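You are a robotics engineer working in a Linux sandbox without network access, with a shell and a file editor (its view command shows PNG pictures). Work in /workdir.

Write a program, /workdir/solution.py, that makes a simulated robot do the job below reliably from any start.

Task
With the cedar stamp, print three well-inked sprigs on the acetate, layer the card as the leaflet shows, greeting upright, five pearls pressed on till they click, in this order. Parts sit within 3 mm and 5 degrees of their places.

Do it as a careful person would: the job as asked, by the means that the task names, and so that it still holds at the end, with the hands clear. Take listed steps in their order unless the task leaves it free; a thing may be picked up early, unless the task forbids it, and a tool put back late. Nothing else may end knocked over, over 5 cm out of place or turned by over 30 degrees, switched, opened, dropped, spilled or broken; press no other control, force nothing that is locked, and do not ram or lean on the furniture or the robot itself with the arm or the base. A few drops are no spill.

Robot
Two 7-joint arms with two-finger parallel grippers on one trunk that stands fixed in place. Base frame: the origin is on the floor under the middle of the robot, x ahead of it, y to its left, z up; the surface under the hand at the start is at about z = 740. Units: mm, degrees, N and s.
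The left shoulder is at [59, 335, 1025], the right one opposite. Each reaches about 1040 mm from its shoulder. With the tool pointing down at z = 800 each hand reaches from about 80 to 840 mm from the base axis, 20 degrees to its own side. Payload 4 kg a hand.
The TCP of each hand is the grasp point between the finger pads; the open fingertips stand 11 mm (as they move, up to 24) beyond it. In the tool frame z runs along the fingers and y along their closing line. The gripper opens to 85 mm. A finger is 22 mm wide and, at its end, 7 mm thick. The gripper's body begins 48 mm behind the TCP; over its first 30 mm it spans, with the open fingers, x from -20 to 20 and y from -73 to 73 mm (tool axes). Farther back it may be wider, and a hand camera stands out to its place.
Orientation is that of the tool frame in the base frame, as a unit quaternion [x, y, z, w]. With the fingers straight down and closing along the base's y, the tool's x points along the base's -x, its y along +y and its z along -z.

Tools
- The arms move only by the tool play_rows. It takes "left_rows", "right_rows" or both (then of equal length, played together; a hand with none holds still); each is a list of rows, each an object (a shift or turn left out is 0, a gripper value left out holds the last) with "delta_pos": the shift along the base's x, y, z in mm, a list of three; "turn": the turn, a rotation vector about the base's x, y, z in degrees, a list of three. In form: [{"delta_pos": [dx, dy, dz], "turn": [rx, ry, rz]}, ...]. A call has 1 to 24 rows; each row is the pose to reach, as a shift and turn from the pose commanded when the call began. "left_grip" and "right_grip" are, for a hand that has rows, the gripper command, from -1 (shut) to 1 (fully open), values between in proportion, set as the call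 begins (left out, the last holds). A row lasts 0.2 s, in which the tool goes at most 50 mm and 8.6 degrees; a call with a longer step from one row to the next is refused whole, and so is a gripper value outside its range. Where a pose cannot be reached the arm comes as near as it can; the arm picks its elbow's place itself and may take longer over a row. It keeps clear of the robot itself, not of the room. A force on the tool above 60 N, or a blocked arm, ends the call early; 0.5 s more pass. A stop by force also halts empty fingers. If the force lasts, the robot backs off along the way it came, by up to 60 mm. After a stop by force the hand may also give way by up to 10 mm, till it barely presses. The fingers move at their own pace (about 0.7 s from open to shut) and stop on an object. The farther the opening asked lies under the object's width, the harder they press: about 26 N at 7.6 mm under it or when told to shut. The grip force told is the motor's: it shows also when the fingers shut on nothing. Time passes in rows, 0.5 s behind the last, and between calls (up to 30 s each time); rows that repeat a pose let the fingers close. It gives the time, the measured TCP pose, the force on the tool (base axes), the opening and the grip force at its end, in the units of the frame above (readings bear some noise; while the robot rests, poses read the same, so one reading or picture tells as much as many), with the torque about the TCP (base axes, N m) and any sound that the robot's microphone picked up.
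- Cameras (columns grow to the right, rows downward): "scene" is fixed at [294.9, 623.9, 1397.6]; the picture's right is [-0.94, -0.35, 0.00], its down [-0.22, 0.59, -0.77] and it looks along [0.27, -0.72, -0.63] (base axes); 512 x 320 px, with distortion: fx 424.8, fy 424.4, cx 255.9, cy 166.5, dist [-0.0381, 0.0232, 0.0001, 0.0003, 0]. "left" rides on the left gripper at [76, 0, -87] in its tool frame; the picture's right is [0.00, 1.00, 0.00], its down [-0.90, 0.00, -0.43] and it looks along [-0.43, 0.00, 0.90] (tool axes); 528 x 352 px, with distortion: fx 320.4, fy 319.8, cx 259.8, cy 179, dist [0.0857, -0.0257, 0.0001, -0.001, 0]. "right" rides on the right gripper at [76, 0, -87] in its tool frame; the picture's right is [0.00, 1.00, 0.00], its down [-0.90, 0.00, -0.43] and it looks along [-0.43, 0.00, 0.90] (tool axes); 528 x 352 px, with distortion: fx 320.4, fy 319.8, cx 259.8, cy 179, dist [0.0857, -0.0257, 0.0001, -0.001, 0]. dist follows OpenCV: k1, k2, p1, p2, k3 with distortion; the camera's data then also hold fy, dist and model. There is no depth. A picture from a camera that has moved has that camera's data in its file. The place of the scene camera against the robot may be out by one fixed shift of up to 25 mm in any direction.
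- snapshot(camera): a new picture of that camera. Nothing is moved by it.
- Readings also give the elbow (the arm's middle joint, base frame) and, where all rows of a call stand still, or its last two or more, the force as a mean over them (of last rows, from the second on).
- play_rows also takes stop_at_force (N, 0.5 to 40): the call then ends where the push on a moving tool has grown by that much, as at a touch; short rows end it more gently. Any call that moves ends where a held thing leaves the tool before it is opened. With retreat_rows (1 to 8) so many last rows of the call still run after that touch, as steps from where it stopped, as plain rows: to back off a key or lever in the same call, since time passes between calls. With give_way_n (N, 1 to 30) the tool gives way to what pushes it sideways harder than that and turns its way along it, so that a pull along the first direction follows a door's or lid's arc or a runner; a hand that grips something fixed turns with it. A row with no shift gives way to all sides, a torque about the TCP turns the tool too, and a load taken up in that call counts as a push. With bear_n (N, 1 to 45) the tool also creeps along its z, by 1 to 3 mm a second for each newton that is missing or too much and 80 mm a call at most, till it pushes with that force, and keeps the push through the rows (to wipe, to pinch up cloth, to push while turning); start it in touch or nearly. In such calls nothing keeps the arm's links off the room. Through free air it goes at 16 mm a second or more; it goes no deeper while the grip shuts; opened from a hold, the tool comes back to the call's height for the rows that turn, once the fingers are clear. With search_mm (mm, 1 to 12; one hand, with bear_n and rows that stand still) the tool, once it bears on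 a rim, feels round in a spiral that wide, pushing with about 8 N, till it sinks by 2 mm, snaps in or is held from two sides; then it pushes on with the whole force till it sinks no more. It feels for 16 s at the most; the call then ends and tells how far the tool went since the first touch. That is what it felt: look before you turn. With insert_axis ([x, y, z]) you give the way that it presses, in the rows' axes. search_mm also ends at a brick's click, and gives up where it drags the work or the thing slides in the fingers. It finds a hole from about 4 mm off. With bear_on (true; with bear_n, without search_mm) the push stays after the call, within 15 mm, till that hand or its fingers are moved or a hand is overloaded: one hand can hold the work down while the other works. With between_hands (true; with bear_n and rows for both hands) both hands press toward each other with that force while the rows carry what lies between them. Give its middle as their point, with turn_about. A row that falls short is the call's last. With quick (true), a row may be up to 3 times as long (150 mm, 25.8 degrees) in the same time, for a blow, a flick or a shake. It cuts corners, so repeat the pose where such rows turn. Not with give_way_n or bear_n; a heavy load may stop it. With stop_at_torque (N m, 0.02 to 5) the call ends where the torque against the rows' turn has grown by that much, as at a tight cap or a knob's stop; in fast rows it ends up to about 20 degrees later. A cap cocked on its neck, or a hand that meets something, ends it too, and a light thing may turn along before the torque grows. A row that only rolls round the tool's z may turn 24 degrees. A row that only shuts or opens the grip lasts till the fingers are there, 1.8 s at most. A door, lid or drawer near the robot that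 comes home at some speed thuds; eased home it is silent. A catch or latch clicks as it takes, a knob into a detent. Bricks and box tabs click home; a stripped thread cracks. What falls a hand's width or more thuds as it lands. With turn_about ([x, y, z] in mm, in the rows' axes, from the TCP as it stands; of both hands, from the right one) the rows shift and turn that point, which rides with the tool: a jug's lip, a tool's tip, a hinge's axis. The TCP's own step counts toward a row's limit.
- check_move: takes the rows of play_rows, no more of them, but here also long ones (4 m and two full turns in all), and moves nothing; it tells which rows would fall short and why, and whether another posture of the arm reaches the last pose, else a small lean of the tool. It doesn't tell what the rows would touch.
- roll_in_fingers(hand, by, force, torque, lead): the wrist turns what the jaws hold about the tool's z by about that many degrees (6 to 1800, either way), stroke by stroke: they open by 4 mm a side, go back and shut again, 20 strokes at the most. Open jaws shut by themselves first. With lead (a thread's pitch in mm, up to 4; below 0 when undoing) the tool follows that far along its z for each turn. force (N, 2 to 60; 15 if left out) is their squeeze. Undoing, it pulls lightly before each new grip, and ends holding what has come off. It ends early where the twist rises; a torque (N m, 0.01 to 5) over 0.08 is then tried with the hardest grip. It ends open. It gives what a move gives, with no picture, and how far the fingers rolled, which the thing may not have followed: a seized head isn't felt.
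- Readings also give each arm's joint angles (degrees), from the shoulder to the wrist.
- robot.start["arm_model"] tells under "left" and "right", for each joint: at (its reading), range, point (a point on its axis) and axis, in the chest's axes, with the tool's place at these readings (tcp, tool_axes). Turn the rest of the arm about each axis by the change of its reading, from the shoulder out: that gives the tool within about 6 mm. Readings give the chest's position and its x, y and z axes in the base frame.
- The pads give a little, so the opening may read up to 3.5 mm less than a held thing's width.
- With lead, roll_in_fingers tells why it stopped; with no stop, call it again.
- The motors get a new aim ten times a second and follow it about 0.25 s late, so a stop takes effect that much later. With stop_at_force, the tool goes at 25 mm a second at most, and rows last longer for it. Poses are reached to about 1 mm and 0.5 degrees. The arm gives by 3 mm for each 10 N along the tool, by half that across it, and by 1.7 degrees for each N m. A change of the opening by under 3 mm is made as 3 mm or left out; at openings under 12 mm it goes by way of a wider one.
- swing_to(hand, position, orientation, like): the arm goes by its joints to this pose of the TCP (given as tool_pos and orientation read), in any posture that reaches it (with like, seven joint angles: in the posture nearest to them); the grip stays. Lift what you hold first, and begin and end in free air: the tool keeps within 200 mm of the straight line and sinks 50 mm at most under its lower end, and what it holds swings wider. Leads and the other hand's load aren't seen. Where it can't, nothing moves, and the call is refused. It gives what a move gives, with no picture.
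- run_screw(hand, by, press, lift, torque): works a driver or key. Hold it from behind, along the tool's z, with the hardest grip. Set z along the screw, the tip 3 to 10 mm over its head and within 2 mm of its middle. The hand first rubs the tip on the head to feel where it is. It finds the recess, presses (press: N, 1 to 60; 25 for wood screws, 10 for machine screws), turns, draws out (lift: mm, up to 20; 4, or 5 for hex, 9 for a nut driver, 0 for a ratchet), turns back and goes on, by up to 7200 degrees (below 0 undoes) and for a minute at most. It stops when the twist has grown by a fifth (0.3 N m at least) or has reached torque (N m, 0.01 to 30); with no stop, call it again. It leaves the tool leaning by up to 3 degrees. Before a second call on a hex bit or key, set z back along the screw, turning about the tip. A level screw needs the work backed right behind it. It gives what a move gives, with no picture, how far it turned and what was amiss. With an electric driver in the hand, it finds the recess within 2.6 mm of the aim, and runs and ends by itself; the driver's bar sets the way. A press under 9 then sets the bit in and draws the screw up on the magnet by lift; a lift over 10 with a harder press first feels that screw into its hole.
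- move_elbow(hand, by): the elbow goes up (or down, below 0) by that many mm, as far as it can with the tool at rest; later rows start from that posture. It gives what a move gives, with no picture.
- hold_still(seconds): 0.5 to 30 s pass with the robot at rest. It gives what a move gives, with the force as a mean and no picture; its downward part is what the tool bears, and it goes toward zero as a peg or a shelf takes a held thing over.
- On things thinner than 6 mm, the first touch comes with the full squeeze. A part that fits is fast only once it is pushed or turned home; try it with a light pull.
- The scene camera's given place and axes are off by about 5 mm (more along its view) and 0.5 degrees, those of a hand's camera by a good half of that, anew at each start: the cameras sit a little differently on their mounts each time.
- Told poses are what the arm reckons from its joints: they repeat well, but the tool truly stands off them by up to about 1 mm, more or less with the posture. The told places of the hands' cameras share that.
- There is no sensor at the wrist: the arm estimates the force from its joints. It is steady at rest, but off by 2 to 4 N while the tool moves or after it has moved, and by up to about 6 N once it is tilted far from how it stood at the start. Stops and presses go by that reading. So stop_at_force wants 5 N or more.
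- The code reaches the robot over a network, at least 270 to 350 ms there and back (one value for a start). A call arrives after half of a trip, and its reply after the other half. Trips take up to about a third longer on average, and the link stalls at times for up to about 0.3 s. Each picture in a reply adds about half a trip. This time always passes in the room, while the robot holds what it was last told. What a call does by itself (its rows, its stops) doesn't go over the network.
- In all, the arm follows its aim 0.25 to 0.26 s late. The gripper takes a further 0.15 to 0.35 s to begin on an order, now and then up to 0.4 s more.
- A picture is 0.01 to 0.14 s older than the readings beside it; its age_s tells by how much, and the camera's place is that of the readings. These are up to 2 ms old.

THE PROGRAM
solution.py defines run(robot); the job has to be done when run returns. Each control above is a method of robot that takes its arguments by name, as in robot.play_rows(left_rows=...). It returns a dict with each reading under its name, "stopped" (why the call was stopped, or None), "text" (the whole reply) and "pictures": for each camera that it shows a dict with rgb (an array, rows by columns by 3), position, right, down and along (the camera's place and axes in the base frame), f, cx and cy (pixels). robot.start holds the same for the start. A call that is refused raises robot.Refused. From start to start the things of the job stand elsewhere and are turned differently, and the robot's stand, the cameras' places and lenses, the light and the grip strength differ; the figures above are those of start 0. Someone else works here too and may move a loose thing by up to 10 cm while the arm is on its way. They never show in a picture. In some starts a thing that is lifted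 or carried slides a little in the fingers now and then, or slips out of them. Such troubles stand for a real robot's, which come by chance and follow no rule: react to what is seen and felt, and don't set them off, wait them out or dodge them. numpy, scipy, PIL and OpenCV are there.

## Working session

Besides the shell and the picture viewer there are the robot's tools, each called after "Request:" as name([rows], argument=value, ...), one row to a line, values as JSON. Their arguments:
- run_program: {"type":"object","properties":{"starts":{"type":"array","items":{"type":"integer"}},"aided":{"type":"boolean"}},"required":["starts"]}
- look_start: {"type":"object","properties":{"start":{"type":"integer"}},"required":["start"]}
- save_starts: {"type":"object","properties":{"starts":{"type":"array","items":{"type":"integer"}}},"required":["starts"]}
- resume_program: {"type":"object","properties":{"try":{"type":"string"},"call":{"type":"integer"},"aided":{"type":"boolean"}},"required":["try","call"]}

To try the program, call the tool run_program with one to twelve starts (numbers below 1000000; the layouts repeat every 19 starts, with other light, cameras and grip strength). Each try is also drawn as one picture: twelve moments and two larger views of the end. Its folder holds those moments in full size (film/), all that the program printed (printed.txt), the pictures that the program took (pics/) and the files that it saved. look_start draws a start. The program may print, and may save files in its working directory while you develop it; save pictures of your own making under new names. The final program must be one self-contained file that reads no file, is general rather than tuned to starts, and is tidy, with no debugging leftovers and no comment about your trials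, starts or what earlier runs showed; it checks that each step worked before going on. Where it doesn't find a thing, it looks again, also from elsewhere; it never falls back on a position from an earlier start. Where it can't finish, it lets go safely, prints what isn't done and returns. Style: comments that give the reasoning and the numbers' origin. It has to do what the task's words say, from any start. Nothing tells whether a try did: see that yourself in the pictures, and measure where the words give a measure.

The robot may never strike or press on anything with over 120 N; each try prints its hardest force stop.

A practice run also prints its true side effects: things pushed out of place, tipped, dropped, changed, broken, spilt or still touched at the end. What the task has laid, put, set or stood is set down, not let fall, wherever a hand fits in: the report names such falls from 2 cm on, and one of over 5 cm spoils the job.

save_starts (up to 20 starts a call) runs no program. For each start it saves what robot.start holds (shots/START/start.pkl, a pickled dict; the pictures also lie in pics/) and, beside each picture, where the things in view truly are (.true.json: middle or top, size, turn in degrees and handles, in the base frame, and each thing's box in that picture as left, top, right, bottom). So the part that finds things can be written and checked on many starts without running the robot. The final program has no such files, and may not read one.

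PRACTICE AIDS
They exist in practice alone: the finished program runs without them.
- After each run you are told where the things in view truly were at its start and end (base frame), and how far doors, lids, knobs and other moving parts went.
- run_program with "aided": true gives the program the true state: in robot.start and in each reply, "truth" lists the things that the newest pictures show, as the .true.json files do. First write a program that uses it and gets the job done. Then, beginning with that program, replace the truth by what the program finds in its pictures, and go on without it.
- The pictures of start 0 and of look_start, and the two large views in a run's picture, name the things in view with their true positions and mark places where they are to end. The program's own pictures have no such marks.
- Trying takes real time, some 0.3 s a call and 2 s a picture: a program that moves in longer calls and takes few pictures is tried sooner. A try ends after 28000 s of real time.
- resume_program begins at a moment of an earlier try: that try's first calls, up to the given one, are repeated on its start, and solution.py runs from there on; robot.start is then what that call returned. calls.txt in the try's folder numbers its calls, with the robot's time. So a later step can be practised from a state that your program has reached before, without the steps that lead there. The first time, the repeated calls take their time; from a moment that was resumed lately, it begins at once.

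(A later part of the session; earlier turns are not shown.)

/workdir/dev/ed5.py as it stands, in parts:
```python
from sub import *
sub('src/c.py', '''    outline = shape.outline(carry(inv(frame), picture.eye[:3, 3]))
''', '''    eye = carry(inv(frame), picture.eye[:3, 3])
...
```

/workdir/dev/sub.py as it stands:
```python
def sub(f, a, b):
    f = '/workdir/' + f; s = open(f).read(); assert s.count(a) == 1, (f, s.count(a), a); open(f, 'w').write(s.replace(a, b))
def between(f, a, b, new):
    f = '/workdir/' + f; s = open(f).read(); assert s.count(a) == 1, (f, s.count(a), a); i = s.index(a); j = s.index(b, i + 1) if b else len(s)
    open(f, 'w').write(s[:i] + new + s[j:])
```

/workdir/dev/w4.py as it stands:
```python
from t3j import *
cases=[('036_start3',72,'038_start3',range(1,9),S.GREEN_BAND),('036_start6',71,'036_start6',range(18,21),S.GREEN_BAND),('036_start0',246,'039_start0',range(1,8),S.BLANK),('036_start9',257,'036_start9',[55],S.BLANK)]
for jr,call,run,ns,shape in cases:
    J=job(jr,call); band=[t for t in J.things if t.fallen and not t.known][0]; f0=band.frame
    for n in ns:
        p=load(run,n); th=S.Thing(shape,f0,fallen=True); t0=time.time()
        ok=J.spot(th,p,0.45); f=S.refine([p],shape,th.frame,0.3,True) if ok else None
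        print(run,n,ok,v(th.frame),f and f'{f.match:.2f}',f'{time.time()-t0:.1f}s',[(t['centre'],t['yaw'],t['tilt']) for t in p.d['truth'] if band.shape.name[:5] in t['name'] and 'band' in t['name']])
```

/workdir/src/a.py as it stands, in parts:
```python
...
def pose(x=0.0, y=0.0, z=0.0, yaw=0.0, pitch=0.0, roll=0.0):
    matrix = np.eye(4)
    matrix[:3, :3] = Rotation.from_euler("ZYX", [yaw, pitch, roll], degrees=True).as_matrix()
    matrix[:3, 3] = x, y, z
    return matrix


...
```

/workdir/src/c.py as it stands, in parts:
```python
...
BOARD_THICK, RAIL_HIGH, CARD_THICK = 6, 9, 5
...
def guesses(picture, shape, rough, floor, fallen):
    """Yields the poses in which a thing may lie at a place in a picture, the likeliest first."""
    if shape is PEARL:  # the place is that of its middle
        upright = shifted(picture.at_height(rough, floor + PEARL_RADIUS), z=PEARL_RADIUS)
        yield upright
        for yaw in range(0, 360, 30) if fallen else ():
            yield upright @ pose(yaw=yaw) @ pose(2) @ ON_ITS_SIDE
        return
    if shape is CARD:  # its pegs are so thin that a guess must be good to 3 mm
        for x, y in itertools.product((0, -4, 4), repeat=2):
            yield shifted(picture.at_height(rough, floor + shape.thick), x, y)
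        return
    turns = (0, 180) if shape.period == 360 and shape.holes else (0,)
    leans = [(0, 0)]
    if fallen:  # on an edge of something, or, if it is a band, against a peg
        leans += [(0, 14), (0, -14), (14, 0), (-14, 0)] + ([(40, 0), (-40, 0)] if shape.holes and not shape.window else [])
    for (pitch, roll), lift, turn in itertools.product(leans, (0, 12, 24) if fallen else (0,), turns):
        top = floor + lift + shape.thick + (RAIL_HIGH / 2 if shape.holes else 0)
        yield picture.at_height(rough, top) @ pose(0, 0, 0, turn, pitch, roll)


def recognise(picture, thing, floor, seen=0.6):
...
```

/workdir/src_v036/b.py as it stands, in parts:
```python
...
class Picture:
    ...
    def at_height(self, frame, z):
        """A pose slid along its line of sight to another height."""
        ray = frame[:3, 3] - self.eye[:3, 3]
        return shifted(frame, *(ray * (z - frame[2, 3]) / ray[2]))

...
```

View /workdir/pics/o.png

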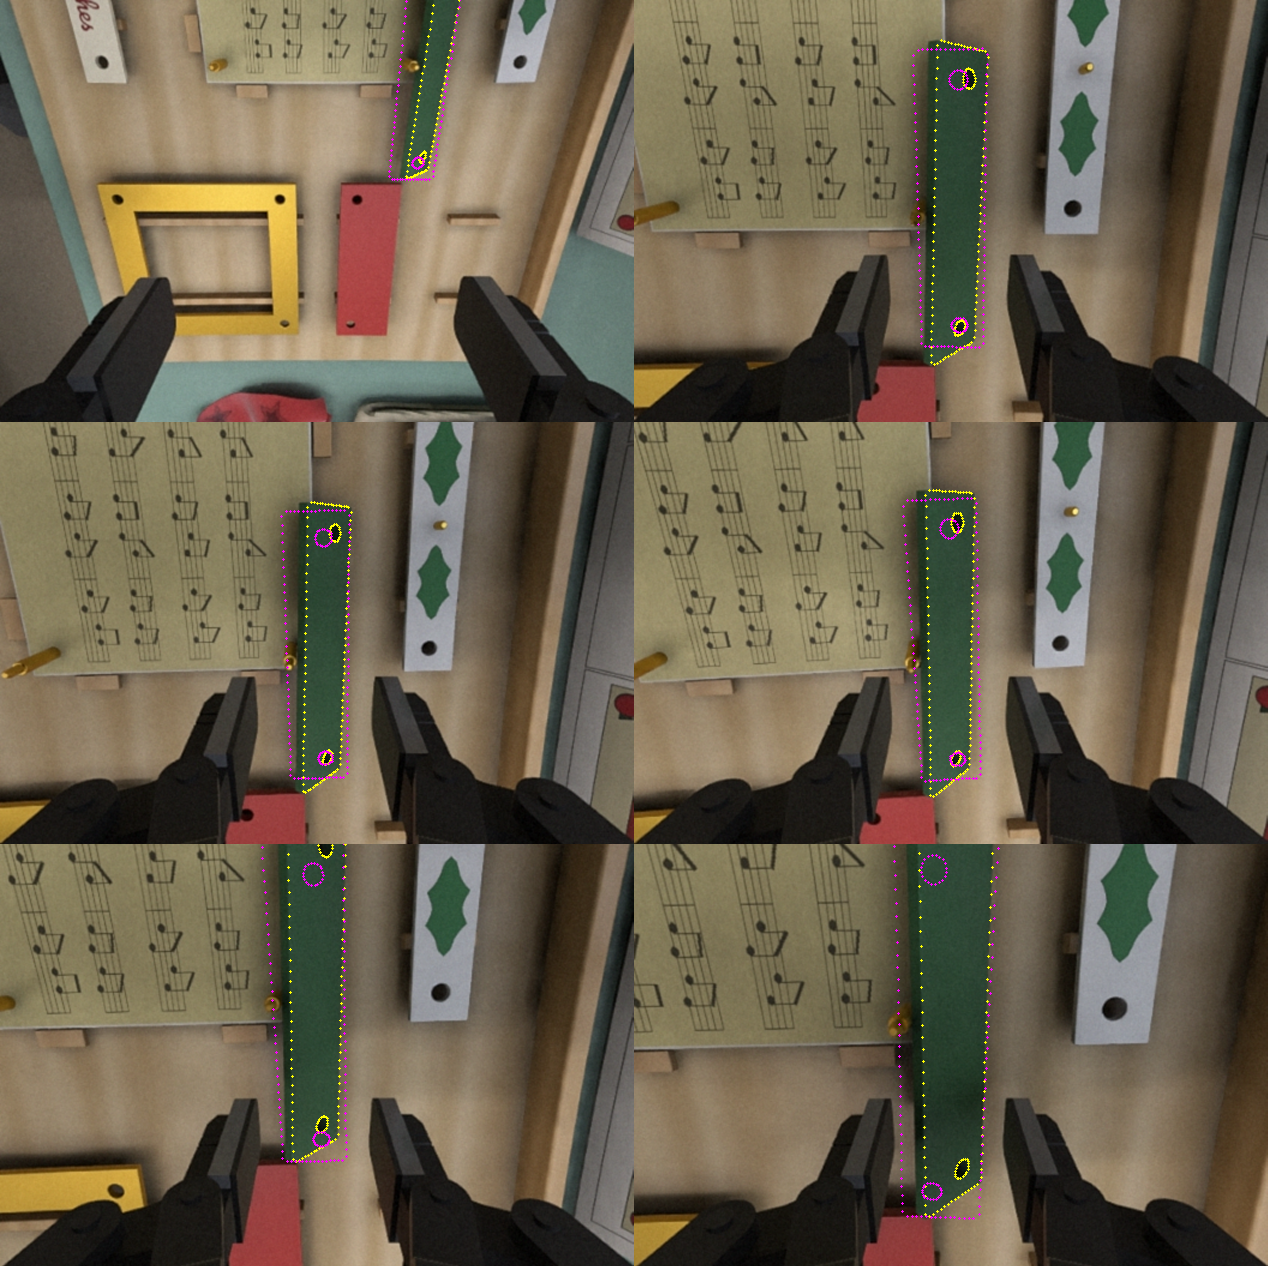

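```bash
cd /workdir/dev; cat > ed6.py <<'E'
from sub import *
sub('src/c.py', '''        top = floor + lift + shape.thick + (RAIL_HIGH / 2 if shape.holes else 0)
        yield picture.at_height(rough, top) @ pose(0, 0, 0, turn, pitch, roll)
''', '''        top = floor + lift + shape.thick + (RAIL_HIGH / 2 if shape.holes else 0)
        side = shape.thick / 2 * np.sin(np.radians(pitch))  # a side that shows belongs to the rough place, too
        yield picture.at_height(rough, top) @ pose(yaw=turn) @ pose(1.5 * side, pitch=pitch, roll=roll)
''')
E
python ed6.py; python w4.py; sed -i 's/\[(40, 0), (-40, 0)\]/[(43, 0), (-43, 0)]/' ../src/c.py; echo; python w4.py
```

```text
038_start3 1 False [691.84   1.91 794.58  -0.06   0.    -0.  ] None 8.3s [([691.0, 2.0, 759.0], -92.0, 46)]
038_start3 2 True [693.27   2.05 759.31  -2.21  47.29  -0.1 ] 0.94 4.6s [([691.0, 2.0, 759.0], -92.0, 46)]
038_start3 3 True [694.3    0.09 754.33  -1.12  46.29   1.08] 0.91 6.1s [([691.0, 2.0, 759.0], -92.0, 46)]
038_start3 4 True [693.32   2.09 758.93  -2.57  47.54  -0.56] 0.94 5.6s [([691.0, 2.0, 759.0], -92.0, 46)]
038_start3 5 True [693.14   2.01 759.24  -2.27  47.63  -0.16] 0.94 3.3s [([691.0, 2.0, 759.0], -92.0, 46)]
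038_start3 6 True [694.75  -0.   753.4   -2.1   46.4    0.03] 0.93 4.4s [([691.0, 2.0, 759.0], -92.0, 46)]
038_start3 7 False [691.84   1.91 794.58  -0.06   0.    -0.  ] None 15.3s [([691.0, 2.0, 759.0], -92.0, 46)]
038_start3 8 True [689.94  21.57 753.79  -3.1  -52.46   1.24] 0.73 10.8s [([691.0, 2.0, 759.0], -92.0, 46)]
036_start6 18 False [689.99 -42.54 795.62  -0.22   0.    -0.  ] None 12.7s [([691.0, -44.0, 758.0], -92.0, 46)]
036_start6 19 False [689.99 -42.54 795.62  -0.22   0.    -0.  ] None 9.1s [([691.0, -44.0, 758.0], -92.0, 46)]
036_start6 20 True [693.74 -44.67 760.79  -1.74  46.33   0.16] 0.97 2.1s [([691.0, -44.0, 758.0], -92.0, 46)]
039_start0 1 True [712.56 -90.94 758.54  -0.41  -5.12   1.94] 0.91 2.2s [([717.0, -91.0, 751.0], -91.0, 142)]
039_start0 2 True [713.16 -91.16 755.28  -0.49 -37.59  -0.89] 0.97 1.6s [([717.0, -91.0, 751.0], -91.0, 142)]
039_start0 3 False [682.68 -90.14 794.67  -0.08   0.     0.  ] None 0.2s [([717.0, -91.0, 751.0], -91.0, 142)]
039_start0 4 True [714.15 -64.48 755.85  -1.51 -37.69  -0.57] 0.99 1.5s [([718.0, -65.0, 751.0], -92.0, 142)]
039_start0 5 True [714.3  -64.73 755.88  -1.59 -37.76  -0.48] 0.98 2.1s [([718.0, -65.0, 751.0], -92.0, 142)]
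039_start0 6 True [714.23 -65.38 754.44  -1.25 -37.21  -1.  ] 0.96 1.4s [([718.0, -65.0, 751.0], -92.0, 142)]
039_start0 7 False [682.68 -90.14 794.67  -0.08   0.     0.  ] None 8.3s [([718.0, -65.0, 751.0], -92.0, 142)]
036_start9 55 True [707.25 -92.49 754.82  -1.07 -40.12  -0.55] 0.93 3.1s [([710.0, -91.0, 751.0], -91.0, 142)]

038_start3 1 True [694.05   0.86 755.02  -1.78  46.99   0.42] 0.93 6.0s [([691.0, 2.0, 759.0], -92.0, 46)]
038_start3 2 True [693.27   2.04 759.32  -2.19  47.31  -0.08] 0.94 5.9s [([691.0, 2.0, 759.0], -92.0, 46)]
038_start3 3 True [694.25   0.21 754.5   -1.29  46.32   0.88] 0.91 4.4s [([691.0, 2.0, 759.0], -92.0, 46)]
038_start3 4 True [693.32   2.08 758.94  -2.56  47.57  -0.54] 0.94 4.3s [([691.0, 2.0, 759.0], -92.0, 46)]
038_start3 5 True [693.14   2.   759.25  -2.26  47.65  -0.15] 0.94 5.3s [([691.0, 2.0, 759.0], -92.0, 46)]
038_start3 6 True [698.44   0.93 748.75 170.37 -54.56   7.56] 0.91 5.8s [([691.0, 2.0, 759.0], -92.0, 46)]
038_start3 7 True [688.92  19.82 769.01 176.88  49.73  -1.36] 0.74 10.4s [([691.0, 2.0, 759.0], -92.0, 46)]
038_start3 8 True [695.86  18.32 761.23  -1.32  57.31   0.98] 0.81 7.6s [([691.0, 2.0, 759.0], -92.0, 46)]
036_start6 18 True [ 698.44  -43.57  748.96 -174.09  -53.54   -7.79] 0.92 3.6s [([691.0, -44.0, 758.0], -92.0, 46)]
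036_start6 19 False [689.99 -42.54 795.62  -0.22   0.    -0.  ] None 10.6s [([691.0, -44.0, 758.0], -92.0, 46)]
036_start6 20 True [693.74 -44.67 760.79  -1.74  46.33   0.16] 0.97 2.7s [([691.0, -44.0, 758.0], -92.0, 46)]
039_start0 1 True [712.56 -90.94 758.54  -0.41  -5.12   1.94] 0.91 3.0s [([717.0, -91.0, 751.0], -91.0, 142)]
039_start0 2 True [713.16 -91.16 755.28  -0.49 -37.59  -0.89] 0.97 1.8s [([717.0, -91.0, 751.0], -91.0, 142)]
039_start0 3 False [682.68 -90.14 794.67  -0.08   0.     0.  ] None 0.1s [([717.0, -91.0, 751.0], -91.0, 142)]
039_start0 4 True [714.15 -64.48 755.85  -1.51 -37.69  -0.57] 0.99 1.3s [([718.0, -65.0, 751.0], -92.0, 142)]
039_start0 5 True [714.3  -64.73 755.88  -1.59 -37.76  -0.48] 0.98 1.5s [([718.0, -65.0, 751.0], -92.0, 142)]
039_start0 6 True [714.23 -65.38 754.44  -1.25 -37.21  -1.  ] 0.96 1.6s [([718.0, -65.0, 751.0], -92.0, 142)]
039_start0 7 False [682.68 -90.14 794.67  -0.08   0.     0.  ] None 6.6s [([718.0, -65.0, 751.0], -92.0, 142)]
036_start9 55 True [707.19 -92.47 754.98  -1.13 -40.56  -0.39] 0.93 3.0s [([710.0, -91.0, 751.0], -91.0, 142)]
```

```bash
cd /workdir && ls && wc -l src/*.py && cat build.sh && cat src/a.py src/b.py
```

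```text
build.sh
dev
pics
runs
shots
solution.py
src
src_v020
src_v029
src_v036
start0
summ.py
  123 src/a.py
  113 src/b.py
  498 src/c.py
  165 src/d.py
  796 src/e.py
 1695 total
#!/bin/sh
cd /workdir; cat src/[a-g].py > solution.py
[ "$1" = dev ] && cat dev/hook.py >> solution.py
python -c "import ast;ast.parse(open('solution.py').read())" && wc -l solution.py
"""Window card: stamp three sprigs, stack the layers on the pegs, press five pearls on.

Everything is found with the hand cameras. A colour template gives a thing's rough
place, and its known outline, fitted to the picture's edges, gives its pose. The holes
leave under 1 mm of play round the pegs, so a held layer and the card are measured in
one picture, where most errors of camera and arm cancel.

Units are mm, degrees and N. A pose is a 4 x 4 matrix in the base frame. A thing's own
frame has its origin in the middle of its top face, x towards the card's upper edge,
y to the card's left and z up. A hand's frame is the tool's, turned so that z points up
as well: the fingers close along y, and the camera looks towards +x.
"""
import contextlib
import functools
import itertools
from dataclasses import dataclass, replace

import cv2
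import numpy as np
from scipy.ndimage import gaussian_filter1d, median_filter
from scipy.spatial import cKDTree
from scipy.spatial.transform import Rotation

inv = np.linalg.inv
norm = np.linalg.norm


class Trouble(Exception):
    """A step could not be done; the text says why."""


class Lost(Trouble):
    """A thing is nowhere to be seen."""


class Dropped(Trouble):
    """What the hand held is gone."""


# ---------------------------------------------------------------- poses

def pose(x=0.0, y=0.0, z=0.0, yaw=0.0, pitch=0.0, roll=0.0):
    matrix = np.eye(4)
    matrix[:3, :3] = Rotation.from_euler("ZYX", [yaw, pitch, roll], degrees=True).as_matrix()
    matrix[:3, 3] = x, y, z
    return matrix


def from_vector(vector):
    """The pose for a shift and a rotation vector."""
    matrix = np.eye(4)
    matrix[:3, :3] = cv2.Rodrigues(np.radians(np.asarray(vector[3:6], float)))[0]
    matrix[:3, 3] = vector[:3]
    return matrix


def to_vector(matrix):
    return np.r_[matrix[:3, 3], Rotation.from_matrix(matrix[:3, :3]).as_rotvec(degrees=True)]


def carry(frame, points):
    """Points given in a frame, in that frame's parent."""
    return np.asarray(points, float) @ frame[:3, :3].T + frame[:3, 3]


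def shifted(frame, x=0.0, y=0.0, z=0.0):
    """A pose moved along the base's axes."""
    return pose(x, y, z) @ frame


def wrap(angle):
    return (angle + 180) % 360 - 180


def yaw_of(frame):
    return np.degrees(np.arctan2(frame[1, 0], frame[0, 0]))


def tilt_of(frame):
    return np.degrees(np.arccos(np.clip(frame[2, 2], -1, 1)))


def levelled(frame, z=None):
    return pose(frame[0, 3], frame[1, 3], frame[2, 3] if z is None else z, yaw_of(frame))


def gap(first, second):
    """How far two poses are apart: (mm, degrees)."""
    vector = to_vector(inv(first) @ second)
    return norm(vector[:3]), norm(vector[3:])


def grid(half_x, half_y, step, z=0.0):
    """Points of a plane, as rows along x and columns along y, centred on the origin."""
    xs, ys = (np.arange(-int(half / step), int(half / step) + 1) * step for half in (half_x, half_y))
    x, y = np.meshgrid(xs, ys, indexing="ij")
    return np.dstack([x, y, np.full(x.shape, z)])


def in_box(points, x, y, half_x, half_y):
    return (abs(points[..., 0] - x) <= half_x) & (abs(points[..., 1] - y) <= half_y)


def least_squares(misfit, prior, start, noise, rounds=4):
    """Gauss-Newton. Misfits well beyond the noise lose their weight; priors never do.

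    The errors along an outline are far from independent, so however many samples there
    are, they count as 30.
    """
    def both(x):
        return np.r_[misfit(x) / noise, prior(x)]

    x = np.array(start, float)
    count = len(misfit(x))
    for _ in range(rounds):
        errors = both(x)
        slopes = np.array([both(x + 0.02 * axis) - errors for axis in np.eye(len(x))]).T / 0.02
        weights = np.ones(len(errors))
        weights[:count] = min(1, 30 / max(count, 1)) / (1 + (errors[:count] / 2) ** 2) ** 2
        weighted = slopes.T * weights
        x -= np.linalg.solve(weighted @ slopes, weighted @ errors)
    return x


# ---------------------------------------------------------------- pictures

def tip_length(opening):
    """How far the fingertips stand beyond the TCP; they swing back as they open."""
    return np.interp(opening, [0, 20, 30, 42.5, 60, 85.3], [23.9, 24, 23.5, 22.2, 18.7, 10.8])


class Camera:
    """A hand camera: how it really sits on its hand, and how it sees the board's wood."""

    def __init__(self, data, hand):
        self.on_hand = inv(hand) @ self.told_pose(data)
        self.offset = np.zeros(3)  # from its told places to the arm's readings, in the base frame
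        self.error = np.zeros(6)   # from its told pose to the true one
        self.wood = None
        self.notes = None  # the card's printed notes as this camera sees them

    @staticmethod
    def told_pose(data):
        frame = pose(*data["position"])
        axes = np.array([data["right"], data["down"], data["along"]]).T
        frame[:3, :3] = Rotation.from_matrix(axes).as_matrix()
        return frame

    def learn_offset(self, pictures):
        """Told places lie up to 2 mm off the arm's readings, and moves go by those. With the
        hand turned several ways, that offset can be told from the camera's place on the hand."""
        terms = np.vstack([np.hstack([picture.hand[:3, :3], -np.eye(3, 2)]) for picture in pictures])
        told = np.concatenate([picture.told[:3, 3] - picture.tcp for picture in pictures])
        self.on_hand[:3, 3], self.offset[:2] = np.split(np.linalg.lstsq(terms, told, rcond=None)[0], [3])

    def learn_wood(self, pictures):
        """The commonest warm colour is the board. Colours taken against it hold in any light."""
        logs = np.concatenate([picture.logs[picture.clear > 0] for picture in pictures])
        warm = logs[(logs[:, 0] > logs[:, 1]) & (logs[:, 1] > logs[:, 2] + 0.05) & (logs[:, 1] > 4)]
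        if len(warm) < 1000:
            raise Trouble("the board is not in view")
        hues = -np.diff(warm, axis=1)
        counts, *bins = np.histogram2d(*hues.T, bins=40, range=[[0, 0.8], [0, 0.8]])
        peak = np.unravel_index(cv2.GaussianBlur(counts, (0, 0), 1.5).argmax(), counts.shape)
        near = norm(hues - [edges[k] + 0.01 for edges, k in zip(bins, peak)], axis=1) < 0.06
        self.wood = np.median(warm[near], axis=0)


class Picture:
    """One picture, looked up by points in space. The hand's own fingers count as unseen."""

    def __init__(self, data, camera, tcp, opening):
        self.camera = camera
        self.told, self.tcp = camera.told_pose(data), tcp
        self.focal = np.array([data["f"], data.get("fy", data["f"])])
        self.centre = np.array([data["cx"], data["cy"]])
        self.lens = data.get("dist", np.zeros(5))
        self.rgb = cv2.GaussianBlur(data["rgb"].astype(np.float32), (0, 0), 0.6)
        self.logs = np.log(self.rgb + 4)
        self.clear = np.zeros(self.rgb.shape[:2], np.uint8)
        self.clear[2:-2, 2:-2] = 1
        self.hide_fingers(opening)

    @property
    def hand(self):
        """The hand's pose. The camera's told pose is steadier than the arm's own reading."""
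        return shifted(self.told, *self.camera.offset) @ inv(self.camera.on_hand)

    @property
    def eye(self):
        return self.hand @ self.camera.on_hand @ from_vector(self.camera.error)

    def project(self, points, eye=None):
        eye = self.eye if eye is None else eye
        x, y, depth = np.moveaxis((np.asarray(points, float) - eye[:3, 3]) @ eye[:3, :3], -1, 0)
        x, y = x / np.maximum(depth, 1), y / np.maximum(depth, 1)
        k1, k2, p1, p2, k3 = self.lens
        r = np.minimum(x * x + y * y, 2)  # the lens polynomial folds back outside the picture
        bulge = 1 + r * (k1 + r * (k2 + r * k3))
        return np.stack([x * bulge + 2 * p1 * x * y + p2 * (r + 2 * x * x),
                         y * bulge + 2 * p2 * x * y + p1 * (r + 2 * y * y)], -1) * self.focal + self.centre

    def hide(self, corners):
        """Counts all that lies behind a convex body as unseen."""
        cv2.fillConvexPoly(self.clear, cv2.convexHull(np.round(self.project(corners)).astype(np.int32)), 0)

    def hide_fingers(self, opening):
        inner, tip = opening / 2 - 0.5, tip_length(opening)
        # Cross-sections (half width, y from, y to, depth) of finger and link, with 1 mm to spare.
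        finger = [(10, inner, inner + 9, tip + 1), (12, inner, inner + 9, tip - 3),
                  (9, inner, inner + 16, tip - 5), (12, inner, inner + 15, tip - 39)]
        link = [(13, inner + 3, inner + 24, tip - 41), (19, 8 + inner / 4, 52 + inner / 2, -52)]
        for side, sections in itertools.product((-1, 1), (finger, link)):
            self.hide(carry(self.hand, [(x, side * y, -depth) for half, *ys, depth in sections
                                        for x in (-half, half) for y in ys]))

    def at_height(self, frame, z):
        """A pose slid along its line of sight to another height."""
        ray = frame[:3, 3] - self.eye[:3, 3]
        return shifted(frame, *(ray * (z - frame[2, 3]) / ray[2]))

    def at(self, image, pixels):
        """An image of this picture's size, read at any array of pixel positions."""
        rows = np.clip(pixels, -50, 5000).astype(np.float32).reshape(pixels.shape[0], -1, 2)
        values = cv2.remap(image, rows, None, cv2.INTER_LINEAR)
        return values.reshape(pixels.shape[:-1] + image.shape[2:])

    def colours(self, points):
        """(lightness, red over green, green over blue) as logarithms against the wood, and
        whether each point is in view."""
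        return self.colours_at(self.project(points))

    def colours_at(self, pixels):
        logs = self.at(self.logs, pixels) - self.camera.wood
        return np.concatenate([logs.mean(-1, keepdims=True), -np.diff(logs)], -1), self.at(self.clear, pixels) > 0
```

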